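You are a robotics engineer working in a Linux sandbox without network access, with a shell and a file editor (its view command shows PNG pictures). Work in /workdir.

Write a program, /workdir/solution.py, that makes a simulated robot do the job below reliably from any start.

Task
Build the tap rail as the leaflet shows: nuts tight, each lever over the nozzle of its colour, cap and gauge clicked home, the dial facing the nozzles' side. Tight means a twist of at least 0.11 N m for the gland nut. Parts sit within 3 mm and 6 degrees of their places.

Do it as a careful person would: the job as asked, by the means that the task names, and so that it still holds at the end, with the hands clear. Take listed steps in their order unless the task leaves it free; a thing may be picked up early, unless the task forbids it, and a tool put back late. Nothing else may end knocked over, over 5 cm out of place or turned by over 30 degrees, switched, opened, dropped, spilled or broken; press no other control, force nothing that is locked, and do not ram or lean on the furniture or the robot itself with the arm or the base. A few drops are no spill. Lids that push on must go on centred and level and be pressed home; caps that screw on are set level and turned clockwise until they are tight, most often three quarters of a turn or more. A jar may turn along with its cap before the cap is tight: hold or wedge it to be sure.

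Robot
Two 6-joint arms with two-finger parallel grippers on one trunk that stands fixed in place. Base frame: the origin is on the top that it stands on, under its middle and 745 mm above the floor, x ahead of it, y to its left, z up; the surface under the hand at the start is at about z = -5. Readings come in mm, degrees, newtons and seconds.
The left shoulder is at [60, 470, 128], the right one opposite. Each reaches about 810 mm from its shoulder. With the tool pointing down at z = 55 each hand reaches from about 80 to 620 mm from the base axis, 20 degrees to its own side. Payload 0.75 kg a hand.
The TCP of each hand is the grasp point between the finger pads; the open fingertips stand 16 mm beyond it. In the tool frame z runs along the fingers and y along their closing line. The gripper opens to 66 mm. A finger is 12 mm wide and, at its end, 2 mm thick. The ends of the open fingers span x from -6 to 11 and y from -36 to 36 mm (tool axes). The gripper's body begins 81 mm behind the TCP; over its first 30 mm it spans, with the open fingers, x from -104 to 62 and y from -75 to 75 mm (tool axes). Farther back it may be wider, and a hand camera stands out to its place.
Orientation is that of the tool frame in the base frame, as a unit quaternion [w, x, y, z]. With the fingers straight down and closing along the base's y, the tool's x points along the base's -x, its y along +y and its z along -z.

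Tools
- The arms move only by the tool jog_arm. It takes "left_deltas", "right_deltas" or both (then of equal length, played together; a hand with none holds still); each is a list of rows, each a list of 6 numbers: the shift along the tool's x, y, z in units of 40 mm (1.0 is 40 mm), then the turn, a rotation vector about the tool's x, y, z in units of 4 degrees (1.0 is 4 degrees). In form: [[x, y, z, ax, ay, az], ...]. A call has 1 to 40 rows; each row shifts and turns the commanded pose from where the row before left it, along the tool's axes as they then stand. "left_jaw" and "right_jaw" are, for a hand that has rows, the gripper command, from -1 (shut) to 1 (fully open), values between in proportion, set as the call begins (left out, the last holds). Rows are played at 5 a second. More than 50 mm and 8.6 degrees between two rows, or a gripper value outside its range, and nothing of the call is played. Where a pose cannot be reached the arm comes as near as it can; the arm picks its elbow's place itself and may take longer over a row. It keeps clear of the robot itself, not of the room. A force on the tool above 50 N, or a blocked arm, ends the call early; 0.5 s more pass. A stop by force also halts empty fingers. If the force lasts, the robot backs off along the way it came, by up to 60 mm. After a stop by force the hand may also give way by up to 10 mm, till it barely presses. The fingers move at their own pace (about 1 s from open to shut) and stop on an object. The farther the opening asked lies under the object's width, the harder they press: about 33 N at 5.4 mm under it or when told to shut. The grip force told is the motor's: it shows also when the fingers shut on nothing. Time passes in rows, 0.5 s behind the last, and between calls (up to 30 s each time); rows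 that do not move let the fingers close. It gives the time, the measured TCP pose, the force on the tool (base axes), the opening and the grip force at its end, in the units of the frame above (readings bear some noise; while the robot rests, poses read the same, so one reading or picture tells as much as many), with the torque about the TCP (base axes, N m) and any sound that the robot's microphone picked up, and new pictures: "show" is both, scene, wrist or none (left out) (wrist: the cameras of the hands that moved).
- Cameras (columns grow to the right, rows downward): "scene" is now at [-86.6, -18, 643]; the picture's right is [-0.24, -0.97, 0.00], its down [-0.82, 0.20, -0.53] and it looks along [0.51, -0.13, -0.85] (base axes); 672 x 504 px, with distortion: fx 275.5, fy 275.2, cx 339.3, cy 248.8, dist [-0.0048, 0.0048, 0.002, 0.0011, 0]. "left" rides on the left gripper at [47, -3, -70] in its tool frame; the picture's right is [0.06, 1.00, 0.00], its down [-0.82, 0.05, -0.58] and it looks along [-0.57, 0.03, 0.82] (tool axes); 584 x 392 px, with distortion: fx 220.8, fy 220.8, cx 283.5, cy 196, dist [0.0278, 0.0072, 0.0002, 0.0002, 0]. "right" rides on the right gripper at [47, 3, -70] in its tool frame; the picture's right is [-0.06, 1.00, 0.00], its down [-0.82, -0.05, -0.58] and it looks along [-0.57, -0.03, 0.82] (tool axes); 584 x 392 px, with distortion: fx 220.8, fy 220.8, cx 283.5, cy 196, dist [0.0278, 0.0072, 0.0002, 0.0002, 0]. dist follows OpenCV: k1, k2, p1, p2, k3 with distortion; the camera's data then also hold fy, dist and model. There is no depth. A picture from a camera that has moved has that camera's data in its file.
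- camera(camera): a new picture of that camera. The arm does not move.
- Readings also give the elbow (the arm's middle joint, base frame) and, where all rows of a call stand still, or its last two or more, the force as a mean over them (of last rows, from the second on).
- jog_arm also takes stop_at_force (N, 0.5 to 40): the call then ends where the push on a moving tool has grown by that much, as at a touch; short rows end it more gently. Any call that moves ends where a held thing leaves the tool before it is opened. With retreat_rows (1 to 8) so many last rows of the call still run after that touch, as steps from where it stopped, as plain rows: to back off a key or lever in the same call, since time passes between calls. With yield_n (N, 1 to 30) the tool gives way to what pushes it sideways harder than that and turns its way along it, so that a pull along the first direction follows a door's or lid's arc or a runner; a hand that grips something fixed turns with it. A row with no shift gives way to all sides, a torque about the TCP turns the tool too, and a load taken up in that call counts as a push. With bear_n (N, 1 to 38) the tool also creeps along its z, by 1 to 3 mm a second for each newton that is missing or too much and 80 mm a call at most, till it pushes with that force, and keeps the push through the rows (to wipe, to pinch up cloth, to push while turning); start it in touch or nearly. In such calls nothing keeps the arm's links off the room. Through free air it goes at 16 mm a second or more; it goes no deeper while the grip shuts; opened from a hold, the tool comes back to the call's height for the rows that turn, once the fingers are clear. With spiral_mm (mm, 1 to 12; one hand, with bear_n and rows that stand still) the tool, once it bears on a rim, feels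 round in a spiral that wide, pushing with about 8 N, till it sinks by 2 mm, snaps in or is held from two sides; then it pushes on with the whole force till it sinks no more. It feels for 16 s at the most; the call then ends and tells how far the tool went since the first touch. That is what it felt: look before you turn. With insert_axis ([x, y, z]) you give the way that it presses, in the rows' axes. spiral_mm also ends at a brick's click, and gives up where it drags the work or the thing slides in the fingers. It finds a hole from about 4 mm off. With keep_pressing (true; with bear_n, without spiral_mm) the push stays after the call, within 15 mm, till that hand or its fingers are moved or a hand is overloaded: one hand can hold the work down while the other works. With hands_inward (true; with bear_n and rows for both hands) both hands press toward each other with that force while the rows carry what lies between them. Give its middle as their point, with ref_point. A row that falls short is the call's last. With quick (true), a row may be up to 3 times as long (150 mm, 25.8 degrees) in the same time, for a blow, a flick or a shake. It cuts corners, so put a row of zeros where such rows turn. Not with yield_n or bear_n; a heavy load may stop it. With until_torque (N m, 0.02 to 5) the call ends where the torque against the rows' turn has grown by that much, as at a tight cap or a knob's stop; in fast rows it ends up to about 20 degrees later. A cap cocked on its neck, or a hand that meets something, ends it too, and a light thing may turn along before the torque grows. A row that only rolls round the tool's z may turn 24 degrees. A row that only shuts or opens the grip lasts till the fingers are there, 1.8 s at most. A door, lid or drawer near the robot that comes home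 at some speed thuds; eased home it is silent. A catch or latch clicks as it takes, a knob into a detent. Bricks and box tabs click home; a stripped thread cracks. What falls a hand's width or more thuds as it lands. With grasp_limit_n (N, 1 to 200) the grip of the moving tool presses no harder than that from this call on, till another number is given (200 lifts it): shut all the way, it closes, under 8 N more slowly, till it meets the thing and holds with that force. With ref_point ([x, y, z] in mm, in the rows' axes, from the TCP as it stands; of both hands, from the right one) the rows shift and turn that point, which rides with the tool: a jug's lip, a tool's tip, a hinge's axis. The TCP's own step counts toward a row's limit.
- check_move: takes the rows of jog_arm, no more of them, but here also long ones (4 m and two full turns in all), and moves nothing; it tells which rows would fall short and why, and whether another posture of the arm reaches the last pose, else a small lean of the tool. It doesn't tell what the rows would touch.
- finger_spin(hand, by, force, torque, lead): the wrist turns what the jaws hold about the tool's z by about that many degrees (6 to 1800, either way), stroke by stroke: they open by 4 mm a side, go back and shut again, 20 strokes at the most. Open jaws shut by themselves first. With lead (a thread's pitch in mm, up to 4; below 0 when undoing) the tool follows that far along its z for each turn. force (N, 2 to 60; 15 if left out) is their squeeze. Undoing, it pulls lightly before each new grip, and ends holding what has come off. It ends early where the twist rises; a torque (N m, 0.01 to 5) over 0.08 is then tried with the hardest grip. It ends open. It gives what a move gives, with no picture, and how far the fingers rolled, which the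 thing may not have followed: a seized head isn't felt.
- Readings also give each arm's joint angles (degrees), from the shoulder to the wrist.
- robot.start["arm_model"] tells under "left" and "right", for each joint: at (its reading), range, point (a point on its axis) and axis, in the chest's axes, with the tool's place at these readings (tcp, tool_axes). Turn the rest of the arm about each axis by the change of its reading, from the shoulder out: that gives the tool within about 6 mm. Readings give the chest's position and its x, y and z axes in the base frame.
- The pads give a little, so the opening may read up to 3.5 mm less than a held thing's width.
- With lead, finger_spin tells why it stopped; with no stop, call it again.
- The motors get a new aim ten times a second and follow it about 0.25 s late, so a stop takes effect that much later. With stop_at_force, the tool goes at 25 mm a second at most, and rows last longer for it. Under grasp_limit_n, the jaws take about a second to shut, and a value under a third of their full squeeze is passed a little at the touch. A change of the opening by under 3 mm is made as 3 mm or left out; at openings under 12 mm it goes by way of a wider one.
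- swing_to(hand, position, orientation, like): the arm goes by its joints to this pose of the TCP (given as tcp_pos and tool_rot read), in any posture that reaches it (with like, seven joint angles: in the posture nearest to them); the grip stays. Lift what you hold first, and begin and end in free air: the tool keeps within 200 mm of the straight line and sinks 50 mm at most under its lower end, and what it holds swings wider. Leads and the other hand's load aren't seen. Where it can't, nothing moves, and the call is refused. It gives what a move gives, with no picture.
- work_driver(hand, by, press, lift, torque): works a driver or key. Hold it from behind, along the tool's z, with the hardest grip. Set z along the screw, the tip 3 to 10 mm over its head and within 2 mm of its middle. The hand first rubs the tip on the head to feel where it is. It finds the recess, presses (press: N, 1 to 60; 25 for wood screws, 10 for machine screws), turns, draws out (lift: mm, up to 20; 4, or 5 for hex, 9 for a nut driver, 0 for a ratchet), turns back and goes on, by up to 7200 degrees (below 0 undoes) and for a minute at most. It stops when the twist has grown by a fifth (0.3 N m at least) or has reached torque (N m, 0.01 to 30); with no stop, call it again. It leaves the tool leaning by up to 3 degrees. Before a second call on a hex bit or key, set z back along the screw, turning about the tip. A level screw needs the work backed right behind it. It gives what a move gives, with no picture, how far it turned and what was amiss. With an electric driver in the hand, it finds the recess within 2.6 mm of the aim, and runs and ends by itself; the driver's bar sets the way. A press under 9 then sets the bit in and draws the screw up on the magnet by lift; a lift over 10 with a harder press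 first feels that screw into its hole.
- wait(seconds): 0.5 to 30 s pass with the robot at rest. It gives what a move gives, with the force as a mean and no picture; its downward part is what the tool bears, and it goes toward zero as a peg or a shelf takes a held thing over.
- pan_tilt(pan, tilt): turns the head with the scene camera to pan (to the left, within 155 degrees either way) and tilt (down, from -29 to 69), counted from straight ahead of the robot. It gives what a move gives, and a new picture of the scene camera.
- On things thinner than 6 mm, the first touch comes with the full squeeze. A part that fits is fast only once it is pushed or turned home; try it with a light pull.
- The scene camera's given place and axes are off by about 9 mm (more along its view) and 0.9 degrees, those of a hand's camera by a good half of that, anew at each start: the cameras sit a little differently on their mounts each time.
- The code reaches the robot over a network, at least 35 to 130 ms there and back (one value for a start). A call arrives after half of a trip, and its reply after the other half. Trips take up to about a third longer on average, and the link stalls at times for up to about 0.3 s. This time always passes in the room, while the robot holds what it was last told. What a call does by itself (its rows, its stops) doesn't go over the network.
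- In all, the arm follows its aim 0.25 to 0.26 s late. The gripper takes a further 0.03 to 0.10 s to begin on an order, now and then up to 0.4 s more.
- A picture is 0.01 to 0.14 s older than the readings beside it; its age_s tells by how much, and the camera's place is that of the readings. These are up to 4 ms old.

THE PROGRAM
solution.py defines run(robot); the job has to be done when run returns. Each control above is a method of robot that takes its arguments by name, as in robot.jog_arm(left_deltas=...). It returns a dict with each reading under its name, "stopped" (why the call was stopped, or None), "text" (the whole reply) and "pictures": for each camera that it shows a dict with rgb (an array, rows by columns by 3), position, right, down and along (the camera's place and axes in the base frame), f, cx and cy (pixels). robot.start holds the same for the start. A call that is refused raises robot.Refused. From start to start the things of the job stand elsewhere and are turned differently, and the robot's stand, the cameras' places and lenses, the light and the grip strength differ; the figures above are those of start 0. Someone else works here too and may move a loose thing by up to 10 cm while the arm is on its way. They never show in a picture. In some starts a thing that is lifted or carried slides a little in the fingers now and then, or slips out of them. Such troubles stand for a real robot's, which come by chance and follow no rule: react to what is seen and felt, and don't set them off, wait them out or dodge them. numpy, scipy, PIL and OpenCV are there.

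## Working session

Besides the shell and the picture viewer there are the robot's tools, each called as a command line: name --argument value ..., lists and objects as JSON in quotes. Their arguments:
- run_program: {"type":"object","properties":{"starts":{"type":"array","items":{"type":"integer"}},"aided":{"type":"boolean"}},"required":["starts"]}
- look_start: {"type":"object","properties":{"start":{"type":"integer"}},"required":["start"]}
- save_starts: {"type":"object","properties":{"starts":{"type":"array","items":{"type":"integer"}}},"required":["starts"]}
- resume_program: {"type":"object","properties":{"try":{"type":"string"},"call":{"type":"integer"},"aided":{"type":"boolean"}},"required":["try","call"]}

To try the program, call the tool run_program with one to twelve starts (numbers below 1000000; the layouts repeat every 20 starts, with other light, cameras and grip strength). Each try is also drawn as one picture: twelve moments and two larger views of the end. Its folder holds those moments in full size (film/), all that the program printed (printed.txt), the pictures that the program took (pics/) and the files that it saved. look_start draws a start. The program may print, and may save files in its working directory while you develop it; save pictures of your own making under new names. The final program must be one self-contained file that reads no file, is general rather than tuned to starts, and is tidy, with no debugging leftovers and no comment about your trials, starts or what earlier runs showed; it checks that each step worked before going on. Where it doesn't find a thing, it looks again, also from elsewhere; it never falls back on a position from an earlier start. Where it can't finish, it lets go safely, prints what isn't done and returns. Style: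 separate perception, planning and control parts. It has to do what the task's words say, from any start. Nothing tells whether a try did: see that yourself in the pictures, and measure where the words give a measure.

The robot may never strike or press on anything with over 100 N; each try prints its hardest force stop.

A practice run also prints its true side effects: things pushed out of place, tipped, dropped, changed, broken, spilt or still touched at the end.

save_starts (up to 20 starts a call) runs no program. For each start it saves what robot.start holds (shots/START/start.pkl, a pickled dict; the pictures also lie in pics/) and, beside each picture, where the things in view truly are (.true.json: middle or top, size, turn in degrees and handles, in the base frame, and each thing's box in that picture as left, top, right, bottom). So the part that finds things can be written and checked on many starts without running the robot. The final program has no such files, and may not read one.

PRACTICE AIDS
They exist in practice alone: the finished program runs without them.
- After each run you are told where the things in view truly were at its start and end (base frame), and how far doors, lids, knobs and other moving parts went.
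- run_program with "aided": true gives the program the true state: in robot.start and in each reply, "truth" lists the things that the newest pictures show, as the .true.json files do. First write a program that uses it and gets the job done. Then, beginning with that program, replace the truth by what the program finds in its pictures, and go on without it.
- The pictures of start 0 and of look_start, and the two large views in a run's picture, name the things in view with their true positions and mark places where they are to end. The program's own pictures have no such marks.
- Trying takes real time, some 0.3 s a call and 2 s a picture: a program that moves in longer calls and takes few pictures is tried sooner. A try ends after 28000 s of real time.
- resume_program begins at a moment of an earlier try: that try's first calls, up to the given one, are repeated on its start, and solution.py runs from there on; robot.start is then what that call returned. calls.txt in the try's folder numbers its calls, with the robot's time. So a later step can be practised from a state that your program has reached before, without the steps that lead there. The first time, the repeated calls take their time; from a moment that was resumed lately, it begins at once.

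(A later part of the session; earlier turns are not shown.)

```bash
cd /workdir && cat src/50_bench.py src/55_parts.py
```

```text
def find_large(shape, view, middle, half_size, headings):
    """The best fit of a large thing anywhere in a rectangle of the table."""
    places = [pose(middle, rotation(Z * yaw)) for yaw in headings]
    starts = likely_places(shape, [view], places, grid(*half_size, 8), 6, slack=5.5, apart=12)
    if headings[-1] - headings[0] > 170:
        starts += [start @ turn(Z, 180) for start in starts]
    fits = [fit(shape, [view], start, spread([20, 20, 4, 1, 1, 6]), (4, 3, 2.5, 2, 1.5)) for start in starts]
    return max(fits, key=lambda found: found.support)


def find_near(shape, view, guess, reach, headings=(-3, 0, 3), clutter=None):
    """The best fit of a large thing that stands within about reach mm of guess."""
    places = [guess @ turn(Z, yaw) for yaw in headings]
    starts = [likely_places(shape, [view], [place], grid(reach, reach, 3), 1, slack=4)[0] for place in places]
    fits = [fit(shape, [view], start, spread([8, 8, 8, 2, 2, 2]), WIDE[2:], clutter) for start in starts]
    return max(fits, key=lambda found: found.support * min(found.length, 600))


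def find_fingers(view, opening):
    """Where the fingers stand in a view whose camera is placed in the tool's frame."""
    shape, prior = finger_outline(opening), spread([7, 7, 7, 0.6, 0.6, 0.6])
    fits = [fit(shape, [view], shift(x, 0, 0), prior, (24, 18, 14) + WIDE) for x in (0, -8, 8)]
    return max(fits, key=lambda found: found.support)


class Bench:
    """What is known of the things on the table."""

    def __init__(self, rail, boards, leaflet):
        self.rail, self.boards, self.leaflet = rail, boards, leaflet
        self.parts, self.lost = [], []

    @property
    def table(self):
        return self.rail.pose[2, 3]

    @property
    def frame(self):
        """The middle of the work place, between the boards, with y toward the left one."""
        left, right = (self.boards[side].pose[:3, 3] for side in ("left", "right"))
        return level(pose((left + right) / 2, rotation(Z * (heading(left - right) - 90))), self.table)

    def obstacles(self, without=None):
        result = robot_shape().add(room_shape(), self.frame)
        for thing in [self.rail, self.leaflet, *self.boards.values(), *self.parts]:
            if thing is not without:
                result.add(thing.shape, thing.pose)
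        return result

    def seated_on(self, landmark):
        return [part for part in self.parts if part.seat is not None and part.seat.base is landmark]

    def move(self, landmark, place):
        """Takes a landmark, with the parts that are seated on it, to be at another place."""
        step = level(place, self.table) @ inverse(landmark.pose)
        for thing in [landmark, *self.seated_on(landmark)]:
            thing.pose = step @ thing.pose

    def spare(self, kind):
        """The parts of a kind that are yet to be put on the rail."""
        return [part for part in self.parts if part.kind is kind and part not in self.seated_on(self.rail)]

    def assembly(self, landmark):
        """A landmark's shape with the parts that are seated on it."""
        shape = Shape().add(landmark.shape)
        for part in self.seated_on(landmark):
            shape.add(part.shape, inverse(landmark.pose) @ part.pose, edges=part.kind is NUT and part.fast)
        return shape

    def forget(self, part):
        """Takes a part to be no longer where it was last seen."""
        self.parts.remove(part)
        self.lost.append(part)

    def missing(self):
        return KIT - collections.Counter(part.kind for part in self.parts)

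    def hiding_places(self):
        """Spots where a part hardly stands out against what is behind it: in the holders and on the rail."""
        spots = [apply(self.boards[side].pose, (x, y, 0)) for side in HOLDERS for x, y, *_ in HOLDERS[side]]
        return spots + list(apply(self.rail.pose, [(x, y, 0) for x in range(-125, 126, 50) for y in (-22, 22)]))


def first_look(view):
    """The rail, the boards and the leaflet as the head's camera shows them, or None if it doesn't."""
    half_turn, landmarks = range(0, 180, 5), []
    for shape, middle, half_size, headings in [(RAIL, (290, 0, 0), (180, 240), half_turn),
                                               (board_shape(HOLDERS["left"]), (300, 290, 0), (200, 200), half_turn),
                                               (board_shape(HOLDERS["right"]), (300, -290, 0), (200, 200), half_turn),
                                               (leaflet_shape(), (480, 0, 0), (160, 240), range(-130, -49, 3))]:
        found = find_large(shape, view, middle, half_size, headings)
        if found.support < 0.3:
            return None
        landmarks.append(Landmark(shape, level(found.pose)))
    rail, left, right, leaflet = landmarks
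    return Bench(rail, {"left": left, "right": right}, leaflet)


def best_views(views, point, count):
    """The nearest of the views that show the surroundings of a point."""
    around = point + 14 * np.array([X, -X, Y, -Y])
    showing = [view for view in views if view.shows(view.project(around)).all()]
    return sorted(showing, key=lambda view: distance(view.eye, point))[:count]


def likeness(tints, hue):
    """How like the hue each tint is, from 0 to 1."""
    depth = np.clip((np.abs(tints) - 0.1) / 0.15, 0, 1)
    return 1 - depth if hue is None else depth * np.exp(-(wrap(np.angle(tints, deg=True) - hue) / 32) ** 2)


def seen_tints(points, views, clutter):
    tints = [np.zeros(1)]
    for view in views:
        pixels = view.project(points)
        tints.append(view.tints(pixels[view.shows(pixels) & ~clutter.hides(points, view.eye, skin=1.5)]))
    return np.concatenate(tints)


def crowding(pixels, normals, others, other_normals, lengths):
    """How many of the other edges run through each edge point."""
    across, along = (way @ others.T - (way * pixels).sum(1)[:, None] for way in (normals, normals[:, ::-1] * [-1, 1]))
    nearness = np.maximum(1 - (along / 4.5) ** 2 - (across / 2.5) ** 2, 0) * (normals @ other_normals.T) ** 2
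    return nearness ** 2 @ lengths / 4.8


Finding = collections.namedtuple("Finding", "kind pose quality merit")


class Scene:
    """Some views of a spot, with the things there that are known already; a loose part must rest on them."""

    def __init__(self, views, known, spot, loose=True):
        self.views, self.solids, self.lines, self.loose = views, known.near(spot, 70), [], loose
        for view in views:
            _, pixels, normals, lengths, _ = visible_outline(self.solids, np.eye(4), view)
            parts = np.linspace(-0.4, 0.4, 5)[:, None, None] * normals[:, ::-1] * [-1, 1] * lengths[:, None]
            self.lines.append(((pixels + parts).reshape(-1, 2), np.tile(normals, (5, 1)), np.tile(lengths / 5, 5)))

    def judge(self, kind, place):
        """How well a part in this pose accounts for the edges and colours that nothing else accounts for."""
        explained = outline = 1e-6
        for view, lines in zip(self.views, self.lines):
            _, pixels, normals, lengths, polarity = visible_outline(kind.shape, place, view, self.solids)
            if len(pixels):
                offset, trust = view.nearest_edges(pixels, normals, polarity, 1.5)
                lengths = np.minimum(lengths, 5.0)
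                own = lengths / np.maximum(crowding(pixels, normals, pixels, normals, lengths), 1)
                own *= np.clip(1 - crowding(pixels, normals, *lines), 0, 1)
                explained += own @ (trust * np.clip(2 - 1.4 * np.abs(offset), 0, 1))
                outline += own.sum()
        colour = likeness(seen_tints(apply(place, kind.core), self.views, self.solids), kind.hue).mean()
        quality = explained / outline + 0.3 * (colour - 0.7)
        if self.loose:
            gap = self.solids.clearance(apply(place, kind.shape.points)).min()
            lean = angle_between(place[2, :3], kind.settled(place)[2, :3])
            quality -= 0.04 * max(abs(gap) - 2.5, 0) + 0.05 * min(lean / 6, 1)
        return Finding(kind, place, quality, (quality - 0.3) * outline)

    def fitted(self, kind, start, tipping):
        prior = spread([6, 6, 4, tipping, tipping, 15])
        return self.judge(kind, fit(kind.shape, self.views, start, prior, (5, 4, 3, 2.5, 2, 1.5), self.solids).pose)

    def refine(self, kind, starts):
        """The best fit from any of these poses, lying freely or flat."""
        findings = []
        for start in starts:
            flat = kind.settled(start)
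            findings.append(self.fitted(kind, start, 0.4 if angle_between(start[2, :3], flat[2, :3]) < 1 else 12))
        best = max(findings, key=lambda finding: finding.merit)
        findings += [self.fitted(kind, kind.settled(best.pose), 0.4), self.fitted(kind, best.pose, 12)]
        return max(findings, key=lambda finding: finding.merit)

    def unmix(self, found):
        """The finding, or a better one among the poses that look much the same."""
        for _ in range(3):
            starts = [found.pose @ pose(pivot, rotation(v)) @ pose(np.negative(pivot)) for pivot, v in found.kind.mix_ups]
            starts += [pose(3.5 * way) @ found.pose for way in (X, -X, Y, -Y)]
            other = self.refine(found.kind, starts)
            gain, found = other.merit - found.merit, max(found, other, key=lambda finding: finding.merit)
            if gain < 15 or found.merit < 0:
                break
        return found


def find_part(kind, views, spot, known, hunches=()):
    """The best fit of a part of this kind that lies, any way up, near a spot on the table."""
    reach = 16 + 0.55 * kind.radius
    shifts, starts = np.vstack([grid(reach, reach, 3.5) + floor * Z for floor in (0, BOARD_TOP)]), list(hunches)
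    for attitude in kind.rests + kind.leans:
        step = 360 if kind.round and abs(attitude[2, 2]) > 0.99 else 15 if kind.radius > 22 else 30
        places = [kind.standing(yaw @ attitude, spot) for yaw in yaws(step)]
        starts += likely_places(kind.shape, views, places, shifts, 4 if attitude is kind.rests[0] else 2)
    scene = Scene(views, known, spot)
    return scene.unmix(scene.refine(kind, starts))


def identify(kinds, views, spot, known):
    """The finding of whichever of these kinds lies at a spot on the table, or None."""
    views = best_views(views, spot + 18 * Z, 3)
    tints = seen_tints(spot + grid(24, 24, 3) + 18 * Z, views[:1], known.near(spot, 70))
    shares = {kind: likeness(tints, kind.hue).mean() for kind in kinds}
    likely = [kind for kind in kinds if views and (kind is GAUGE or shares[kind] > 0.02)
              and shares[kind] == max(shares[other] for other in kinds if other.shape is kind.shape)]
    findings = [find_part(kind, views, spot, known) for kind in likely]
    dbg("identify", spot, [(f.kind.name[:3], f.quality, round(f.merit)) for f in findings])
    return max((f for f in findings if f.quality > 0.48 and f.merit > 88), key=lambda f: f.merit, default=None)


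class Traces:
    """The edges and colours in some views that belong to no known thing, laid onto the table."""

    HEIGHT = 20

    def __init__(self, views, bench):
        self.spots = apply(bench.frame, grid(340, 660, 6)) + self.HEIGHT * Z
        self.tree, self.views, self.marks = cKDTree(self.spots), views, []
        self.seen, self.tried = np.zeros(len(self.spots)), np.zeros(len(self.spots), bool)
        known = bench.obstacles()
        for view in views:
            edges, lattice = view.edges(1), np.argwhere(~view.covered[::2, ::2])[:, ::-1] * 2
            sharp, coloured = edges.contrast > 4.5, lattice[np.abs(view.tints(lattice)) > 0.35]
            pixels = np.vstack([np.argwhere(sharp)[:, ::-1], coloured, view.centre])
            ends, on_boards = (view.on_plane(pixels, bench.table + z + 4) for z in (0, BOARD_TOP))
            for board in bench.boards.values():
                inside = np.all(np.abs(apply(inverse(board.pose), on_boards)[:, :2]) < (88, 98), axis=1)
                ends[inside] = on_boards[inside]
            bare = ~known.hides(ends, view.eye, skin=-3.5)
            self.marks.append((ends[bare], np.r_[edges.direction[sharp], np.zeros(len(coloured) + 1)][bare]))
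            self.seen += view.shows(view.project(self.spots)) * view.sharpness(self.spots)

    def strongest(self):
        """The untried spot with the most marks around it, and their amount; a straight line hardly counts."""
        sums = np.zeros((3, len(self.spots)))
        for view, (ends, directions) in zip(self.views, self.marks):
            marks = ends + (view.eye - ends) * ((self.spots[0, 2] - ends[:, 2:]) / (view.eye[2] - ends[:, 2:]))
            pairs = self.tree.sparse_distance_matrix(cKDTree(marks), 32, output_type="ndarray")
            size = view.sharpness(marks) * np.linalg.norm(marks - view.eye, axis=1) / view.focal[0] / 3
            weight, direction = size[pairs["j"]] * (1 - (pairs["v"] / 32) ** 2), directions[pairs["j"]]
            sums += [np.bincount(pairs["i"], weight * v, len(self.spots)) for v in (1, direction.real, direction.imag)]
        amount = (sums[0] - 0.9 * np.hypot(*sums[1:])) * ~self.tried / (self.seen + 0.5)
        best = amount.argmax()
        self.tried |= np.linalg.norm(self.spots - self.spots[best], axis=1) < 22
        return self.spots[best] - self.HEIGHT * Z, amount[best]

    def explain(self, part):
        solid = Shape().add(part.shape, part.pose)
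        for k, (view, (ends, directions)) in enumerate(zip(self.views, self.marks)):
            bare = ~solid.hides(ends, view.eye, skin=-4.5)
            self.marks[k] = ends[bare], directions[bare]


def refind(part, view, known):
    """The finding of a loose part that should still be about where it was."""
    tipping = 0.5 if angle_between(part.pose[2, :3], part.kind.settled(part.pose)[2, :3]) < 2 else 5
    scene, lever = Scene([view], known, part.middle), carry(part.middle - part.pose[:3, 3])
    prior = lever.T @ spread([5, 5, 1, tipping, tipping, 20]) @ lever
    starts = [pose(3 * way) @ part.pose for way in (0 * X, X, -X, Y, -Y)]
    starts += [pose(part.middle, rotation(Z * angle)) @ pose(-part.middle) @ part.pose for angle in (-10, 10)]
    if part.kind is PLUG:
        starts += [part.pose @ turn(Z, angle) for angle in (-60, -30, 30, 60, 90)]
    fits = [fit(part.shape, [view], start, prior, NEAR, scene.solids) for start in starts]
    return max((scene.judge(part.kind, found.pose) for found in fits), key=lambda finding: finding.merit)


def find_seated(part, views, known):
    """The finding of a part that should be in its seat, but may be turned or stand proud."""
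    seat, best = part.seat, None
    scene, yaw = Scene(views, known, part.middle, loose=False), seat.error(part)[5]
    spins = range(0, 180, 20) if part.kind is PLUG else [0] if part.kind.round else [0, -8, 8, -20, 20]
    for height in np.arange(0, seat.rim - seat.home + 2, 5.5):
        starts = [shift(0, 0, height) @ seat.pose(yaw + spin) @ seat.droop for spin in spins]
        fits = [fit(part.shape, views, start, spread([0.7, 0.7, 1, 1.5, 1.5, 12]), NEAR, scene.solids)
                for start in starts]
        found = max((scene.judge(part.kind, each.pose) for each in fits), key=lambda finding: finding.merit)
        if best is None or found.merit > 1.2 * max(best.merit, 0) + 12:
            best = found
    return best


def squared_up(grasp, hold):
    """The grasp after the closing pads have centred the part and turned it square to them."""
    closing = grasp[1, :3]
    wanted = unit(closing * [1, 1, 0]) if hold.closing is None else hold.closing * np.sign(closing @ hold.closing)
    grasp = grasp @ pose(hold.point, alignment(wanted, closing)) @ pose(np.negative(hold.point))
    return shift(0, -apply(grasp, hold.point)[1], 0) @ grasp


def find_in_hand(part, view):
    """The finding of a held part in a view whose camera is placed in the tool's frame."""
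    point = apply(part.grasp, part.hold.point)
    scene, lever = Scene([view], Shape(), point, loose=False), carry(point - part.grasp[:3, 3])
    doubt = np.diag([2.0, 0.4, 2.0, 0.6, 4.0, 0.6]) ** 2
    if part.hold.closing is None:
        doubt[3:, 3:] += 8.0 ** 2 * np.outer(part.grasp[:3, 2], part.grasp[:3, 2])
    prior, best = lever.T @ np.linalg.inv(doubt) @ lever, None
    for steps, enough in ([(0, 0, 0)], 0.7), (itertools.product((-4, 0, 4), (-4, 0, 4), (-12, 0, 12)), 0):
        for x, z, pitch in steps:
            start = pose(point + (x, 0, z), rotation(Y * pitch)) @ pose(-point) @ part.grasp
            found = scene.judge(part.kind, fit(part.shape, [view], start, prior, WIDE[1:]).pose)
            if best is None or found.merit > 1.15 * best.merit + 10:
                best = found
        if best.quality > enough:
            break
    return best


def nozzle_colours(views, rail):
    """The kinds of lever that go with the coloured collars of the nozzles, from the spigot's end on."""
    known = Shape().add(RAIL, rail.pose)
    collar = [(8.1 * math.cos(angle), -18, 19.5 + 8.1 * math.sin(angle)) for angle in np.linspace(0.3, 2.84, 9)]
    tints = [seen_tints(apply(rail.pose @ shift(x, 0, 0), collar), views, known) for x in BOSSES]
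    dbg("colours", [[likeness(t, kind.hue).mean() for kind in LEVERS] for t in tints])
    return max(itertools.permutations(LEVERS),
               key=lambda kinds: sum(likeness(seen, kind.hue).mean() for seen, kind in zip(tints, kinds)))
```

```bash
cd /workdir && cat src/60_paths.py src/65_grips.py src/70_arm.py
```

```text
# ----------------------------------------------------------------------------
# Planning: free ways for an arm, places to look from, and grasps.
# ----------------------------------------------------------------------------

def straight_path(linkage, joints, tool):
    start = linkage.tool(joints)
    step = difference(tool, start)
    count = math.ceil(max(np.linalg.norm(step[:3]) / 8, np.linalg.norm(step[3:]) / 4, 1))
    return [linkage.joints(nudge(start, step * (k + 1) / count)) for k in range(count)]


def polar(linkage, joints):
    """A posture as waist angle, the wrist's reach and height, and the hand's three angles."""
    wrist = linkage.frames(joints)[4][:3, 3] - linkage.shoulder
    return np.array([joints[0], math.hypot(*wrist[:2]), wrist[2], joints[3], joints[[1, 2, 4]].sum(), joints[5]])


def from_polar(linkage, values):
    waist, reach, height, forearm, pitch, roll = values
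    reach = min(reach, math.sqrt(594 ** 2 - height ** 2))
    wrist = linkage.shoulder + rotation(Z * waist) @ (reach, 0, height)
    _, shoulder, elbow = linkage.joints(pose(wrist - Z * linkage.HAND, DOWN))[:3]
    return np.array([waist, shoulder, elbow, forearm, np.clip(pitch - shoulder - elbow, 14, 120), roll])


class Space:
    """The room that is left for one arm, with its fingers at some opening and what they hold."""

    def __init__(self, linkage, obstacles, opening, load=np.zeros((0, 3))):
        self.linkage, self.obstacles = linkage, obstacles
        self.balls = np.vstack([hand_balls(opening), np.c_[load, np.zeros(len(load))]])

    def gaps(self, joints):
        frames = self.linkage.frames(joints)
        hand = apply(frames[-1] @ shift(0, 0, self.linkage.HAND), self.balls[:, :3])
        forearm = apply(frames[3], np.outer([130, 190, 250], Z))
        elbow = apply(frames[1], (0, 0, 300))
        return self.obstacles.clearance(np.vstack([hand, forearm, elbow])) - np.r_[self.balls[:, 3], 35, 35, 40, 25]

    def gap(self, joints):
        return float(self.gaps(joints).min())

    def route(self, start, end, margin=18.0):
        """The lowest way from one posture to another that keeps clear, or the one that comes nearest to it."""
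        a, b = polar(self.linkage, start), polar(self.linkage, end)
        first, last = min(self.gap(start), margin) - 1, min(self.gap(end), margin) - 1
        best, best_lack = None, np.inf
        for rise, inward in (0, 0), (25, 0), (55, 0), (90, 0), (90, 110), (140, 60), (140, 200), (200, 200):
            over = [np.r_[p[0], max(p[1] - inward, min(p[1], 260)), min(max(a[2], b[2]) + rise, 430), p[3:]]
                    for p in (a, b)]
            path, corners = [], [a] + (over if rise else []) + [b]
            for p, q in zip(corners, corners[1:]):
                count = math.ceil(np.abs((q - p) / [2.5, 18, 12, 7, 5, 12]).max() + 1e-6)
                path += [from_polar(self.linkage, p + (q - p) * (k + 1) / count) for k in range(count)]
            path[-1] = end
            index = np.arange(len(path))
            wanted = np.minimum(np.minimum(first + 4 * (index + 1), last + 4 * index[::-1]), margin)
            lack = max(want - self.gap(joints) for want, joints in zip(wanted, path))
            if lack <= 0:
                return path
            if lack < best_lack:
                best, best_lack = path, lack
        return best if best_lack < margin / 2 else None


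def viewpoint(mount, target, yaw, away, lean=(0, 0), dip=14.0):
    """The tool pose whose camera, away mm from target, sees it dip degrees off the tool's axis."""
    matrix = rotation(np.r_[lean, 0]) @ rotation(Z * yaw) @ DOWN
    sight = matrix @ (-math.sin(math.radians(dip)), 0, math.cos(math.radians(dip)))
    return pose(target - away * sight - matrix @ mount[:3, 3], matrix)


STANDOFF, LIFT, HOVER = 70.0, 60.0, 16.0

# A grip has the tool's poses in the part's frame at the depths that are possible, the best first.
Grip = collections.namedtuple("Grip", "hold tools")
Move = collections.namedtuple("Move", "side hold tool opening target seat cost")


def pinch(point, closing, approach, depth):
    """The tool's pose whose fingertips reach by depth beyond a point."""
    axes = np.c_[np.cross(closing, approach), closing, approach]
    return pose(point + axes @ (-PAD_X, 0, depth - FINGERTIP), axes)


def grips_from_above(shape, holds, up):
    """The grips in which the fingers meet the part only at the hold; up is in the part's frame."""
    result = []
    for hold in holds:
        balls = hand_balls(hold.width + 1)
        closings, spins = [X], [turn(Z, heading(up) + angle) for angle in range(0, 360, 15)]
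        if hold.closing is not None:
            closings, spins = [hold.closing, -hold.closing], [np.eye(4)]
        for closing, angle in itertools.product(closings, range(0, 360, 5)):
            approach = rotation(closing * angle) @ np.roll(closing, 1)
            tools = [pinch(hold.point, closing, approach, depth) for depth in hold.depths]
            tools = [tool for tool in tools if (shape.clearance(apply(tool, balls[:, :3])) - balls[:, 3]).min() > -1]
            result += [Grip(hold, spin @ np.array(tools)) for spin in spins
                       if tools and up @ spin[:3, :3] @ approach < -0.5 and abs(up @ spin[:3, :3] @ closing) < 0.65]
    return result


class Planner:
    """Chooses the arm and the grip that take a part to a pose, by way of other places if need be."""

    def __init__(self, kind, bench, obstacles):
        self.kind, self.bench, self.obstacles = kind, bench, obstacles
        self.linkages = {side: Linkage(side) for side in obstacles}
        self.spaces, self.squeezes = {}, {}

    def strain(self, side, tools, rise):
        """The cost of each pose, endless where the arm can't reach it, or back off or rise from it."""
        linkage = self.linkages[side]
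        poses = tools, tools @ shift(0, 0, -STANDOFF), shift(0, 0, rise) @ tools
        margin = np.min([linkage.margin(linkage.joints(each)) for each in poses], axis=0)
        tilt = np.degrees(np.arccos(np.clip(-tools[..., 2, 2], -1, 1)))
        cost = ((10 - margin).clip(0) / 6) ** 2 + (tilt / 25) ** 2 + (4 * tools[..., 2, 1]) ** 2
        return np.where(margin > 0.5, cost, np.inf)

    def squeeze(self, side, tool, opening):
        """The cost of the hand's nearness to other things on its way in to a pose, endless if it touches."""
        key = side, opening, np.rint(tool * [40, 40, 40, 2]).astype(int).tobytes()
        if key not in self.squeezes:
            if key[:2] not in self.spaces:
                self.spaces[key[:2]] = Space(self.linkages[side], self.obstacles[side], opening)
            space, cost = self.spaces[key[:2]], 0.0
            for back in 0, 8, 22, 45, STANDOFF:
                gaps = space.gaps(space.linkage.joints(tool @ shift(0, 0, -back)))
                cost += np.inf if gaps.min() < 0.7 else ((4 - gaps).clip(0) ** 2).sum() / 80
                if cost == np.inf:
                    break
            self.squeezes[key] = cost
        return self.squeezes[key]

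    def entry(self, side, tool, hold):
        """The cost and the opening with which the fingers best come down around a hold."""
        for extra, penalty in (16, 0), (8, 1.5):
            opening = min(hold.width + extra, FULL_OPENING)
            cost = self.squeeze(side, tool, opening) + penalty
            if cost < np.inf:
                break
        return cost, opening

    def move(self, place, targets, holds, seat=None, extras=0.0, most_roll=360.0):
        """The best move from place to any of the targets, each of which has its extra cost, or None."""
        grips = grips_from_above(self.kind.shape, holds, place[2, :3])
        if not grips or not len(targets):
            return None
        tools, costs = np.array([grip.tools[0] for grip in grips]), []
        starts, ends = place @ tools, np.array(targets)[:, None] @ tools
        rise = LIFT if seat is None else seat.rim + HOVER - seat.home
        for side, linkage in self.linkages.items():
            roll = np.abs(linkage.joints(ends)[..., 5] - linkage.joints(starts)[:, 5])
            costs.append(self.strain(side, starts, LIFT) + 1.5 * self.strain(side, ends, rise)
                         + np.where(roll < most_roll, roll / 600, np.inf)
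                         + [2.0 * (grip.hold is not holds[0]) for grip in grips] + np.reshape(extras, (-1, 1)))
        costs, moves = np.array(costs), []
        for index in zip(*np.unravel_index(np.argsort(costs, axis=None)[:20000], costs.shape)):
            if len(moves) == 60 or costs[index] >= min((move.cost for move in moves), default=np.inf):
                break
            side, target, grip = list(self.linkages)[index[0]], targets[index[1]], grips[index[2]]
            for rank, tool in enumerate(grip.tools):
                cost, opening = self.entry(side, place @ tool, grip.hold)
                if cost < np.inf:
                    cost += self.squeeze(side, shift(0, 0, 1) @ target @ tool, grip.hold.width + 10)
                if cost < np.inf:
                    moves.append(Move(side, grip.hold, tool, opening, target, seat, costs[index] + cost + 1.2 * rank))
                    break
        return min(moves, key=lambda move: move.cost, default=None)

    def manages(self, side, part, target, rise):
        """Whether the arm can lower the part, as it holds it, onto a pose from so far above."""
        linkage, tool = self.linkages[side], target @ inverse(part.grasp)
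        joints = linkage.joints(np.array([shift(0, 0, 4) @ tool, shift(0, 0, rise) @ tool]))
        gap = Space(linkage, self.obstacles[side], part.hold.width + 5).gap(joints[0])
        return linkage.margin(joints).min() > -2.5 and gap > -1

    def best_target(self, side, part, targets, rise, extras=0.0):
        """The target that the arm best reaches with the part as it holds it, or None."""
        costs = self.strain(side, np.reshape(targets, (-1, 4, 4)) @ inverse(part.grasp), rise) + extras
        return next((targets[k] for k in np.argsort(costs)
                     if costs[k] < np.inf and self.manages(side, part, targets[k], rise)), None)

    def free_spots(self, near):
        """Some level spots with room around them: those that both arms reach best, and those nearest to a point."""
        floor = apply(self.bench.frame, grid(240, 440, 20))
        spots = np.vstack([floor, floor + BOARD_TOP * Z])
        obstacles = next(iter(self.obstacles.values()))
        for offset in grid(42, 42, 14):
            if np.linalg.norm(offset) < self.kind.radius + 8:
                spots = spots[obstacles.clearance(spots + offset - 2 * Z) < 0]
            spots = spots[obstacles.clearance(spots + offset + 7 * Z) > 6.5]
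        spots = spots[obstacles.clearance(spots + 170 * Z) > 85]
        reach = np.max([np.linalg.norm(spots - linkage.shoulder, axis=1) for linkage in self.linkages.values()], axis=0)
        chosen = []
        for order, count in (reach, 7), (np.linalg.norm(spots - near, axis=1), 10):
            for spot in spots[np.argsort(order)]:
                if len(chosen) < count and all(distance(spot, other) > 55 for other in chosen):
                    chosen.append(spot)
        return chosen

    def stages(self, near):
        """Groups of poses in which the part can be left for a while, each with its seat if it needs one."""
        if self.kind is GAUGE:
            x, y, _, _, top = HOLDERS["right"][0]
            holder = Seat(GAUGE, self.bench.boards["right"], x, y, top, BOARD_TOP, 1.0)
            yield [holder.pose(yaw) for yaw in range(0, 360, 10)], holder
        spots = self.free_spots(near)
        for rest in self.kind.rests:
            yield [self.kind.standing(yaw @ rest @ twin, spot) for spot in spots for yaw in yaws(30)
                   for twin in self.kind.twins[:1 if self.kind.round else 2]], None

    def first_move(self, place, targets, seat, extras):
        """The first of the moves that bring the part into its seat, or None."""
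        best = self._chain(place, (targets, seat, extras), 0)
        for stops, limit in (1, 14), (2, np.inf):
            if best is None or best.cost > limit:
                moves = best, self._chain(place, (targets, seat, extras), stops)
                best = min(filter(None, moves), key=lambda move: move.cost, default=None)
        return best

    def _chain(self, place, goal, stops):
        """The first move of a way with so many stops, with the cost of the whole way."""
        targets, seat, extras = goal
        if not stops:
            return self.move(place, targets, [hold for hold in self.kind.holds if not hold.rough], seat, extras)
        shoulder = min((linkage.shoulder for linkage in self.linkages.values()),
                       key=lambda point: distance(point, targets[0][:3, 3]))
        for stages, holder in self.stages(place[:3, 3]):
            for _ in range(3):
                far = [(max(distance(stage[:2, 3], shoulder[:2]) - 500, 0) / 50) ** 2 for stage in stages]
                move = self.move(place, stages, self.kind.holds, holder, far)
                if move is None:
                    break
                onward = self._chain(move.target, goal, stops - 1)
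                if onward is not None:
                    return move._replace(cost=0.5 * move.cost + onward.cost + 3)
                stages = [stage for stage in stages if np.abs(difference(stage, move.target)).max() > 50]
        return None


# ----------------------------------------------------------------------------
# Control: the arms, with their soft and sticky joints.
# ----------------------------------------------------------------------------

class Setback(Exception):
    """A step didn't go as planned; looking again and another attempt may mend it."""


class Strayed(Setback):
    """The rail or a board isn't where it was."""


class Hopeless(Setback):
    """Trying again at once won't help."""


class Link:
    """The robot, the last readings that it gave, and the number of clicks that it has heard."""

    def __init__(self, robot):
        self.robot, self.reading, self.clicks = robot, robot.start, 0

    def call(self, control, **arguments):
        try:
            reply = getattr(self.robot, control)(**arguments)
        except self.robot.Refused as refusal:
            raise Setback(f"{control} was refused: {refusal}") from refusal
        if "left_tcp_pos" in reply:
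            self.reading = reply
        self.clicks += any(sound in str(reply.get("heard")) for sound in ("snap", "click"))
        return reply


class Arm:
    """Moves one arm to true joint angles by aiming past them as far as weight and friction need."""

    STIFFNESS = np.array([0.75, 4.4, 3.9, 0.18, 0.65, 0.18])
    BRISK, STEADY = 40.0, 16.0

    def __init__(self, link, side):
        self.link, self.side, self.linkage = link, side, Linkage(side)
        camera = stated_camera_pose(link.robot.start["pictures"][side])
        self.calibration = Calibration(self.linkage, inverse(self.stated_tool) @ camera)
        self.aim, self.load, self.last_view = self.read, None, None
        self._forget_command()

    def _forget_command(self):
        self.goal = self.urged = self.joints
        self.way, self.trim, self.push = np.zeros((3, 6))

    def _reading(self, name):
        return self.link.reading[f"{self.side}_{name}"]

    @property
    def stated_tool(self):
        return pose(self._reading("tcp_pos"), Rotation.from_quat(np.roll(self._reading("tool_rot"), -1)).as_matrix())

    @property
    def read(self):
        return self.linkage.joints(self.stated_tool, np.inf)

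    @property
    def joints(self):
        return self.calibration.true(self.read)

    @property
    def tool(self):
        return self.linkage.tool(self.joints)

    @property
    def opening(self):
        return float(self._reading("gripper_width"))

    @property
    def force(self):
        return np.array(self._reading("ft_force"), float)

    @property
    def twist(self):
        """The torque against a clockwise turn, seen from above."""
        return float(self._reading("wrist_torque")[2])

    def view(self, reply=None):
        """The view of the hand's camera in the last reply, or a new one."""
        reply = reply or self.link.call("camera", camera=self.side)
        self.last_view = View(reply["pictures"][self.side], self.calibration.camera(self.read), self.read)
        mask_fingers(self.last_view, self.tool, self.opening)
        return self.last_view

    def take_over(self):
        """Commands the pose that the arm has, so that the command is known."""
        self.aim = self.read
        tool, flip = self.linkage.tool(self.aim), self.linkage.sign
        like = np.insert(self.aim * [flip, 1, 1, flip, 1, flip], 2, 0)
        quaternion = np.roll(Rotation.from_matrix(tool[:3, :3]).as_quat(), 1)
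        self.link.call("swing_to", hand=self.side, position=tool[:3, 3].tolist(),
                       orientation=quaternion.tolist(), like=like.tolist())
        self._forget_command()

    def _aim_for(self, joints, push):
        sag = self.linkage.sag(joints)
        droop = np.array([0, -1.75 * sag[1], -0.52, 0, 0, 0])
        friction = np.array([0.11, 0.22 + abs(sag[1]), 0.42, 0.13, 0.2, 0.17])
        torque = self.linkage.jacobian(joints).T @ np.r_[np.degrees(push[:3]) / 1000, push[3:]]
        urged = joints + self.trim + torque / self.STIFFNESS
        self.goal, self.urged, self.way = joints, urged, np.clip(self.way + (urged - self.urged) / 0.15, -1, 1)
        return self.calibration.read(urged) + droop + friction * self.way

    def _rows_to(self, aim):
        step = inverse(self.linkage.tool(self.aim)) @ self.linkage.tool(aim)
        row = np.r_[step[:3, 3] / 40, rotation_vector(step) / 4].round(7)
        if np.linalg.norm(row[:3]) > 1.2 or np.linalg.norm(row[3:]) > (2.1 if row[:5].any() else 5.9):
            return self._rows_to((self.aim + aim) / 2) + self._rows_to(aim)
        self.aim = aim
        return [row.tolist()]

    def _play(self, rows, opening=None, **options):
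        if opening is not None:
            options[f"{self.side}_jaw"] = float(np.clip(2 * opening / FULL_OPENING - 1, -1, 1))
        for first in range(0, len(rows), 40):
            reply = self.link.call("jog_arm", **{f"{self.side}_deltas": rows[first:first + 40]}, **options)
            if reply["stopped"] or "out of reach" in reply["text"]:
                self.aim = self.read
                self._forget_command()
                if "torque grew" in str(reply["stopped"]):
                    break
                raise Setback(f"the {self.side} arm was stopped: {reply['stopped'] or 'out of reach'}")
        return reply

    def follow(self, path, pace=BRISK, push=np.zeros(6), rest=0, **options):
        """Goes through these joint angles at up to pace mm a row, while its push (N, N m) changes to push."""
        path = np.vstack([self.goal, path])
        tools = [self.linkage.tool(joints) for joints in path]
        steps = np.array([difference(b, a) for a, b in zip(tools, tools[1:])])
        lengths = np.maximum(np.linalg.norm(steps[:, :3], axis=1), 5 * np.linalg.norm(steps[:, 3:], axis=1))
        marks = np.r_[0, np.cumsum(lengths + 1e-6)]
        effort = max(marks[-1], np.linalg.norm((push - self.push) * [1, 1, 1, 50, 50, 50]))
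        for count in itertools.count(1):
            speeds = np.minimum(np.minimum(np.arange(count), np.arange(count)[::-1]) + 1, 3) * pace / 3
            if speeds.sum() >= effort:
                break
        rows = []
        for share in np.cumsum(speeds) / speeds.sum():
            joints = np.array([np.interp(share * marks[-1], marks, column) for column in path.T])
            rows += self._rows_to(self._aim_for(joints, self.push + share * (push - self.push)))
        self.push = push
        return self._play(rows + [[0.0] * 6] * rest, **options)

    def slide(self, tool, pace=STEADY, **options):
        """Takes the tool to this pose in a straight line."""
        return self.follow(straight_path(self.linkage, self.goal, tool), pace, **options)

    def error(self, point):
        """The shift and turn by which a point of the tool falls short of its goal."""
        return difference(self.linkage.tool(self.goal) @ pose(point), self.tool @ pose(point))

    def correct(self, point, height=False):
        """Lets the next move make up for a point's error: sideways by the wrist, which sticks least."""
        slope = carry(self.tool[:3, :3] @ point) @ self.linkage.jacobian(self.goal)
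        rows, joints = ([0, 1, 2, 5], [1, 3, 4, 5]) if height else ([0, 1, 5], [3, 4, 5])
        step = np.linalg.pinv(slope[np.ix_(rows, joints)], 0.02) @ self.error(point)[rows].clip(-4, 4)
        self.trim[joints] = np.clip(self.trim[joints] + 0.7 * step, -2.5, 2.5)

    def steer(self, point, tolerance):
        """Works a point of the tool up to its goal."""
        for _ in range(3):
            error = self.error(point)
            if np.linalg.norm(error[:2]) < tolerance and error[2] > -1.6:
                break
            self.correct(point, height=error[2] < -1.6)
            self.follow([self.goal])

    def relax(self):
        """Aims at the posture that the arm has, so that it presses on nothing."""
        self._forget_command()
        return self.follow([self.goal])

    def grip(self, opening, **options):
        rows = 2 + math.ceil(abs(self.opening - opening) / 16)
        return self._play([[0.0] * 6] * rows, opening, **options)
```

```bash
cd /workdir && cat src/80_crew.py src/90_job.py
```

```text
class Crew:
    """Both arms at one bench: one works while the other keeps out of its way."""

    def __init__(self, robot):
        self.link = Link(robot)
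        self.arms = {side: Arm(self.link, side) for side in ("left", "right")}
        self.bench, self.busy = None, None

    @staticmethod
    def parking(sign):
        return pose((255, -405 * sign, 280), DOWN)

    def nearest_arms(self, point):
        return sorted(self.arms.values(), key=lambda arm: distance(arm.linkage.shoulder, point))

    def handiest_arms(self, point):
        """Both arms, the one at work first if the point is well within its reach."""
        return sorted(self.nearest_arms(point),
                      key=lambda arm: arm is not self.busy or distance(arm.linkage.shoulder, point) > 560)

    def obstacles(self, arm, without=None):
        """What the arm must keep clear of: the things on the bench and the other arm's parked hand."""
        obstacles = robot_shape()
        if self.bench is not None:
            obstacles = self.bench.obstacles(without)
            for part in self.bench.lost:
                obstacles.add(part.shape, part.pose)
        obstacles.box((-130, -85, -260), (70, 85, 20), self.parking(-arm.linkage.sign))
        return obstacles

    def space(self, arm, opening):
        load = np.zeros((0, 3)) if arm.load is None else apply(arm.load.grasp, arm.load.shape.points[::3])
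        return Space(arm.linkage, self.obstacles(arm, arm.load), opening, load)

    def planner(self, part):
        return Planner(part.kind, self.bench, {side: self.obstacles(arm, part) for side, arm in self.arms.items()})

    def travel(self, arm, tool, opening=None, **options):
        """Takes the tool to this pose by a free way, after the other arm has made room."""
        if self.busy not in (None, arm):
            self.park(self.busy)
        self.busy, arm.trim = arm, np.zeros(6)
        path = self.space(arm, max(arm.opening, opening or 0)).route(arm.goal, arm.linkage.joints(tool))
        if path is None:
            raise Setback(f"no free way for the {arm.side} arm")
        return arm.follow(path, opening=opening, **options)

    def park(self, arm):
        self.travel(arm, self.parking(arm.linkage.sign))
        self.busy = None

    def look_from(self, arm, tool, opening=None):
        return arm.view(self.travel(arm, tool, opening, rest=1, show="wrist"))


class Lookout:
    """Moves the cameras about to calibrate the arms and to find the things on the bench."""

    def __init__(self, crew):
        self.crew, self.survey = crew, Survey(arm.calibration for arm in crew.arms.values())

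    @property
    def bench(self):
        return self.crew.bench

    def choose_view(self, arm, target, wishes):
        """The first of the wished (wrist roll, distance, outward lean, sideways lean) that the arm can take."""
        space, outward = self.crew.space(arm, FULL_OPENING), unit((target - arm.linkage.shoulder) * [1, 1, 0])
        for roll, away, out, side in wishes:
            lean = side * outward + out * np.cross(outward, Z)
            tool = viewpoint(arm.calibration.mount, target, heading(outward) - roll, away, lean[:2])
            joints = arm.linkage.joints(tool)
            if arm.linkage.margin(joints) > 0 and space.gap(joints) > 22:
                return tool
        return None

    def look_with_head(self):
        for pan, tilt in (0, 58), (10, 52), (-10, 52), (0, 64):
            reply = self.crew.link.call("pan_tilt", pan=pan, tilt=tilt)
            self.crew.bench = first_look(View(reply["pictures"]["scene"]))
            if self.bench is not None:
                return
        raise Setback("the rail and the parts boards are not in view")

    def calibrate_mount(self, arm):
        for opening in (44, FULL_OPENING):
            view = View(arm.grip(opening, show="wrist")["pictures"][arm.side], arm.calibration.mount)
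            found = find_fingers(view, arm.opening)
            if found.support > 0.7:
                self.survey.add(arm.calibration, None, None, view, found)

    def sight(self, arm, landmark, view, reach, headings=(-3, 0, 3)):
        """Fits a landmark in a view and lets the survey learn from it."""
        view = view.seen_from(arm.calibration.camera(view.joints))
        found = find_near(landmark.shape, view, landmark.pose, reach, headings)
        if found.support < 0.55 or found.length < 500:
            return False
        if landmark not in self.survey.landmarks:
            landmark.pose = landmark.guess = level(found.pose, self.bench.table)
        self.survey.add(arm.calibration, view.joints, landmark, view, found)
        return True

    def calibrate(self, arm):
        """Views of the rail from many postures, which show how the joints' readings are off."""
        rail, views = self.bench.rail, []
        self.calibrate_mount(arm)
        postures = [(90, 240, 0, 0), (150, 190, 10, 18), (40, 190, 25, 0), (0, 180, 8, -18),
                    (-50, 170, 0, 0), (-100, 200, 25, 12), (-150, 170, 5, -8), (-80, 150, 0, 0)]
        for roll, away, out, side in postures:
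            wishes = [(roll, away + farther, out + more, side) for more in range(0, 41, 5) for farther in (0, 30)]
            tool = self.choose_view(arm, apply(rail.pose, (0, 0, BAR_TOP)), wishes)
            if tool is not None:
                view = self.crew.look_from(arm, tool, FULL_OPENING)
                headings = (-3, 0, 3) if rail in self.survey.landmarks else (-4, 0, 4, 176, 180, 184)
                if self.sight(arm, rail, view, 12 if len(views) >= 3 else 42, headings):
                    views.append(view)
        dbg("calibrated", arm.side, len(views), arm.calibration.values)
        if len(views) < 4:
            raise Setback(f"the {arm.side} hand's camera doesn't find the rail")
        known = Shape().add(RAIL, rail.pose)
        return [anchored(view.seen_from(arm.calibration.camera(view.joints)), known) for view in views]

    def scan(self, arm, middle, half_size):
        """Views that between them show each spot of a square of the table twice, as far as the arm can."""
        obstacles, spots = self.bench.obstacles(), middle + grid(half_size, half_size, 30)
        spots = spots[obstacles.clearance(spots + 60 * Z) > 0]
        sights = []
        for target, roll in itertools.product(middle + grid(half_size, half_size, 70), (-90, 0, 90)):
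            tool = self.choose_view(arm, target, [(roll, 270, out, 0) for out in (0, 12, -12, 24)])
            if tool is not None:
                view = arm.last_view.seen_from(tool @ arm.calibration.mount)
                clear = np.all([view.shows(view.project(spots + 25 * way)) for way in (X, -X, Y, -Y)], axis=0)
                sights.append((tool, view.sharpness(spots) * clear * ~obstacles.hides(spots, view.eye)))
        need, chosen = np.full(len(spots), 1.6), []
        while sights:
            tool, shown = sights.pop(np.argmax([np.minimum(need, shown).sum() for _, shown in sights]))
            if np.minimum(need, shown).mean() < 0.04:
                break
            need = (need - shown).clip(0)
            chosen.append(tool)
        chosen.sort(key=lambda tool: arm.linkage.joints(tool)[5])
        return [self.crew.look_from(arm, tool, FULL_OPENING) for tool in chosen]

    def survey_board(self, arm):
        """Finds the arm's parts board and the leaflet exactly, and the parts on and around the board."""
        board, leaflet = self.bench.boards[arm.side], self.bench.leaflet
        views = self.scan(arm, apply(board.pose, BOARD_TOP * Z), 200)
        prior, guess = spread([15, 15, 0.1, 0.1, 0.1, 3]), level(board.pose, self.bench.table)
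        starts = [likely_places(board.shape, views, [guess @ yaw], grid(24, 24, 4), 1, slack=4)[0] for yaw in yaws(90)]
        fits = [fit(board.shape, views, start, prior, WIDE[2:]) for start in starts]
        self.bench.move(board, max(fits, key=lambda found: found.support).pose)
        seen = sum(self.sight(arm, board, view, 6, [0]) for view in views)
        views = [view.seen_from(arm.calibration.camera(view.joints)) for view in views]
        found = fit(leaflet.shape, views, level(leaflet.pose, self.bench.table), prior, (20, 16) + WIDE)
        self.bench.move(leaflet, found.pose)
        dbg("board", arm.side, [found.support for found in fits], seen, "of", len(views), "leaflet", found.support)
        self.gather(views)

    def examine(self, spot, views, kinds=tuple(KIT), looks=1):
        """Takes some close looks at a spot, and notes the part that is there, if any."""
        known = self.bench.obstacles()
        for look in range(looks):
            for arm in self.crew.handiest_arms(spot):
                roll = np.clip(arm.goal[5], -100, 100) - look * math.copysign(100, arm.goal[5])
                wishes = [(roll + other, away, out, 0) for away in (155, 185, 215) for out in (0, 15, -15, 30)
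                          for other in (0, 40, -40, 80, -80, 180)]
                tool = self.choose_view(arm, spot + 25 * Z, wishes)
                if tool is not None:
                    views = views + [anchored(self.crew.look_from(arm, tool, FULL_OPENING), known)]
                    break
        found = identify(kinds, views, spot, known)
        if found is None:
            return None
        self.bench.parts.append(Part(found.kind, found.pose))
        dbg_part("found", self.bench.parts[-1], views[-1], found)
        return self.bench.parts[-1]

    def gather(self, views):
        """Forgets the loose parts that the views show to be gone, and examines whatever else they show."""
        known = self.bench.obstacles()
        views = [anchored(view, known) for view in views]
        for part in [part for part in self.bench.parts if part.seat is None]:
            near = [view for view in best_views(views, part.middle, 3) if view.sharpness(part.middle[None]) > 0.9]
            if len(near) > 1:
                found = Scene(near, self.bench.obstacles(part), part.middle).refine(part.kind, [part.pose])
                if found.quality < 0.3:
                    dbg("gone", part.kind.name, found.quality)
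                    self.bench.forget(part)
        traces, failures = Traces(views, self.bench), 0
        while failures < 2:
            spot, amount = traces.strongest()
            if amount < (12 if self.bench.missing() else 45):
                break
            part = self.examine(spot, views)
            if part is None:
                failures += amount < 45
            else:
                traces.explain(part)

    def close_views(self, point):
        """Views of a point from one side after the other, taken as they are asked for."""
        arm = self.crew.handiest_arms(point)[0]
        for roll, side in (np.clip(arm.goal[5], -90, 90), 0), (0, 18), (-90, -18), (90, 0):
            tool = self.choose_view(arm, point, [(roll, away, out, side) for away in (135, 165, 200)
                                                 for out in (15, 30, 0, 40)])
            if tool is not None:
                yield self.crew.look_from(arm, tool, FULL_OPENING)

    def find_landmarks(self):
        """Finds the rail and the boards anew, in case they have been moved."""
        for landmark in [self.bench.rail, *self.bench.boards.values()]:
            middle, shape, fits = landmark.pose[:3, 3], self.bench.assembly(landmark), []
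            arm = self.crew.nearest_arms(middle)[0]
            for roll in 0, 90, -90:
                tool = self.choose_view(arm, middle, [(roll, 300, out, 0) for out in (0, 12, 24, 36)])
                if tool is not None and not any(found.support > 0.6 for found in fits):
                    view = self.crew.look_from(arm, tool)
                    fits += [find_near(shape, view, landmark.pose, 6, [0]),
                             find_near(shape, view, landmark.pose, 110, range(-30, 31, 5))]
            fits = [found for found in fits if found.support > 0.45 and found.length > 400]
            dbg("landmark", [(found.support, difference(found.pose, landmark.pose)) for found in fits])
            if fits:
                self.bench.move(landmark, max(fits, key=lambda found: found.support).pose)

    def _searches(self, kind):
        """Looks where a part was last seen, then where it may hide, then everywhere; pauses after each look."""
        last_seen = [part.middle for part in self.bench.lost if part.kind is kind][-1:]
        views = [view for spot in last_seen for view in self.comb(spot, 130)]
        yield
        if last_seen:
            self.find_landmarks()
        for spot in self.bench.hiding_places():
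            if all(distance(spot[:2], other[:2]) < 130 for other in last_seen):
                yield self.examine(spot, views, [kind], 2)
        middles = [thing.pose[:3, 3] for thing in [*self.bench.boards.values(), self.bench.rail]]
        for spot in last_seen + middles:
            yield self.comb(spot, 280)

    def comb(self, point, half_size):
        spot = np.r_[point[:2], self.bench.table + BOARD_TOP]
        views = self.scan(self.crew.nearest_arms(spot)[0], spot, half_size)
        self.gather(views)
        return views

    def search(self, kind):
        """Looks for one more part of a kind; tells whether it was found."""
        count = len(self.bench.spare(kind))
        found = any(len(self.bench.spare(kind)) > count for _ in self._searches(kind))
        self.bench.lost = [part for part in self.bench.lost if part.kind is not kind and part.kind in self.bench.missing()]
        return found


# ----------------------------------------------------------------------------
# The job.
# ----------------------------------------------------------------------------

Step = collections.namedtuple("Step", "name seat under")


def leaflet_steps(rail, levers):
    """The steps in the leaflet's order; each names the step whose part must be in place under its own."""
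    plugs, nuts, handles = [], [], []
    for x, lever in zip(BOSSES, levers):
        tap = lever.name.replace("lever", "tap")
        plugs.append(Step(f"plug of the {tap}", Seat(PLUG, rail, x, 0, BOSS_TOP, 29, 2.0), None))
        nuts.append(Step(f"nut of the {tap}, tight", Seat(NUT, rail, x, 0, 75.3, 49, 1.4), plugs[-1]))
        handles.append(Step(f"{lever.name} over its nozzle", Seat(lever, rail, x, 0, 83, 72, 0.9), nuts[-1]))
    cap = Step("blanking cap, clicked home", Seat(CAP, rail, SPIGOT, 0, SPIGOT_TOP, 34, 1.0), None)
    gauge = Step("pressure gauge, clicked home", Seat(GAUGE, rail, SOCKET, 0, SOCKET_TOP, 30, 1.0), None)
    return [*plugs, *nuts, *handles, cap, gauge]


class Job:
    """Builds the tap rail step by step, and checks each step before it goes on."""

    SETBACKS = 10

    def __init__(self, robot):
        self.crew = Crew(robot)
        self.lookout, self.handler = None, None
        self.steps, self.done = [], set()

    def prepare(self):
        """Calibrates the arms, finds all things, and reads the nozzles' colours."""
        self.lookout, self.crew.bench, views = Lookout(self.crew), None, []
        for arm in self.crew.arms.values():
            arm.calibration.values[:] = 0
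            arm.take_over()
            self.crew.park(arm)
        self.lookout.look_with_head()
        for side in "right", "left":
            views = self.lookout.calibrate(self.crew.arms[side])
            self.lookout.survey_board(self.crew.arms[side])
        bench = self.crew.bench
        for kind in list(bench.missing().elements()):
            if kind in bench.missing():
                self.lookout.search(kind)
        self.steps = leaflet_steps(bench.rail, nozzle_colours(views, bench.rail))
        self.handler = Handler(self.crew, self.lookout)

    def part_in(self, seat):
        return next((part for part in self.crew.bench.parts if part.seat is seat), None)

    def targets(self, step):
        """The poses in which the step's part may go in, and the cost of each."""
        seat = step.seat
        if seat.kind in LEVERS:
            plug = self.part_in(step.under.under.seat)
            return [seat.pose(plug.seat.error(plug)[5]) @ twin for twin in seat.kind.twins], 0.0
        angles = range(0, 360, 10 if seat.kind is PLUG else 15) if seat.kind.round else [0]
        return [seat.pose(angle) for angle in angles], [2.5 * (seat.kind is PLUG and angle % 180 != 0) for angle in angles]

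    def choose_move(self, step):
        """The loose part that is best brought to the step's seat, and its first move."""
        seat, bench = step.seat, self.crew.bench
        if not bench.spare(seat.kind) or any(part.kind is seat.kind for part in bench.lost):
            self.lookout.search(seat.kind)
        loose = bench.spare(seat.kind)
        if not loose:
            raise Hopeless(f"no {seat.kind.name} is to be found")
        in_the_way = [part for part in loose if RAIL.clearance(apply(inverse(bench.rail.pose), part.middle)) < 30]
        targets, extras = self.targets(step)
        plans = [(self.crew.planner(part).first_move(part.pose, targets, seat, extras), part) for part in loose]
        if not any(move for move, _ in plans):
            self.handler.lose(loose[0], "can't be taken as it seems to lie")
        return min((plan for plan in plans if plan[0]), key=lambda plan: (plan[1] not in in_the_way, plan[0].cost))

    def bring(self, step):
        """Makes one move that brings a loose part nearer to the step's seat, or into it."""
        handler, (move, part) = self.handler, self.choose_move(step)
        dbg_move(part, move)
        arm, target, seat = handler.pick(part, move), move.target, move.seat
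        if seat is None:
            return handler.put(arm, target)
        planner, rise = self.crew.planner(part), seat.rim - seat.home + 6
        if seat is step.seat and not planner.manages(arm.side, part, target, rise):
            targets, extras = self.targets(step)
            target = planner.best_target(arm.side, part, targets, rise, extras)
            if target is None:
                raise Setback(f"the {part.kind.name} can't go in as it is held")
        if target[2, 2] < 0:
            part.grasp = part.grasp @ part.kind.twins[1]
        yaw, clicks = heading(target[:3, 1]) - heading(seat.pose()[:3, 1]), self.crew.link.clicks
        reckoned = handler.insert(arm, seat, yaw)
        part.fast = part.kind in (CAP, GAUGE) and seat is step.seat and self.crew.link.clicks > clicks
        if seat.kind in LEVERS:
            handler.square(arm, reckoned @ turn(Z, -yaw))
        return handler.leave(arm)

    def settle(self, part):
        """Does the next thing that a part in its seat needs; tells whether it needed nothing."""
        askew = abs(part.seat.error(part)[5]) > (3.0 if part.kind.round else 1.2) + 0.6 * part.adjustments
        if part.fast:
            return True
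        if not part.seat.holds(part):
            part.seat = None
        elif part.kind is NUT:
            self.handler.screw_down(part)
        elif part.kind is CAP or part.kind is GAUGE and part.adjustments > 1 and not askew:
            self.handler.press(part)
        elif part.kind is GAUGE or askew:
            self.handler.align(part, click=part.kind is GAUGE)
        else:
            return True
        return False

    def advance(self, step, look):
        """Does the next thing that a step needs, after a look at its seat if asked; tells whether it is done."""
        for arm in self.crew.arms.values():
            self.handler.free_hand(arm)
        part = self.part_in(step.seat)
        if part is not None:
            if look:
                self.handler.inspect(part)
            return self.settle(part)
        if step.seat.kind in LEVERS:
            plug = self.part_in(step.under.under.seat)
            if look:
                self.handler.inspect(plug)
            if abs(plug.seat.error(plug)[5]) > 4 + 2 * plug.adjustments:
                self.handler.align(plug)
                return False
        self.bring(step)
        return False

    def do(self, step):
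        """Works at a step through its setbacks; tells whether it got done."""
        setbacks, look, strayed = 0, True, False
        for _ in range(2 * self.SETBACKS):
            try:
                if strayed:
                    self.lookout.find_landmarks()
                if self.advance(step, look):
                    return True
                look = strayed = False
            except Setback as setback:
                print(f"{step.name}: {setback}")
                dbg_setback()
                setbacks, look, strayed = setbacks + 1, True, isinstance(setback, Strayed)
                if setbacks == self.SETBACKS or isinstance(setback, Hopeless):
                    break
        return False

    def build(self):
        """Goes through the steps, and once more to check what can still be seen and to mend what is amiss."""
        for checking in False, True:
            for step in self.steps:
                due = step not in self.done or checking and step.seat.kind not in (PLUG, NUT)
                if due and (step.under is None or step.under in self.done):
                    dbg_checkpoint(self, step.name, checking)
                    self.done.discard(step)
                    if self.do(step):
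                        self.done.add(step)

    def finish(self):
        """Lets go, takes the hands clear, and tells how far the job has got."""
        for arm, _ in itertools.product(self.crew.arms.values(), range(3)):
            with contextlib.suppress(Setback):
                if self.handler is not None:
                    self.handler.free_hand(arm)
                if arm is self.crew.busy:
                    self.crew.park(arm)
        undone = [step.name for step in self.steps if step not in self.done] if self.steps else ["all steps"]
        print("Not done: " + "; ".join(undone) if undone else "The tap rail is built.")


def run(robot):
    job = Job(robot)
    for _ in range(3):
        try:
            job.prepare()
            break
        except Setback as setback:
            print(f"looking around: {setback}")
    job.build()
    job.finish()
```

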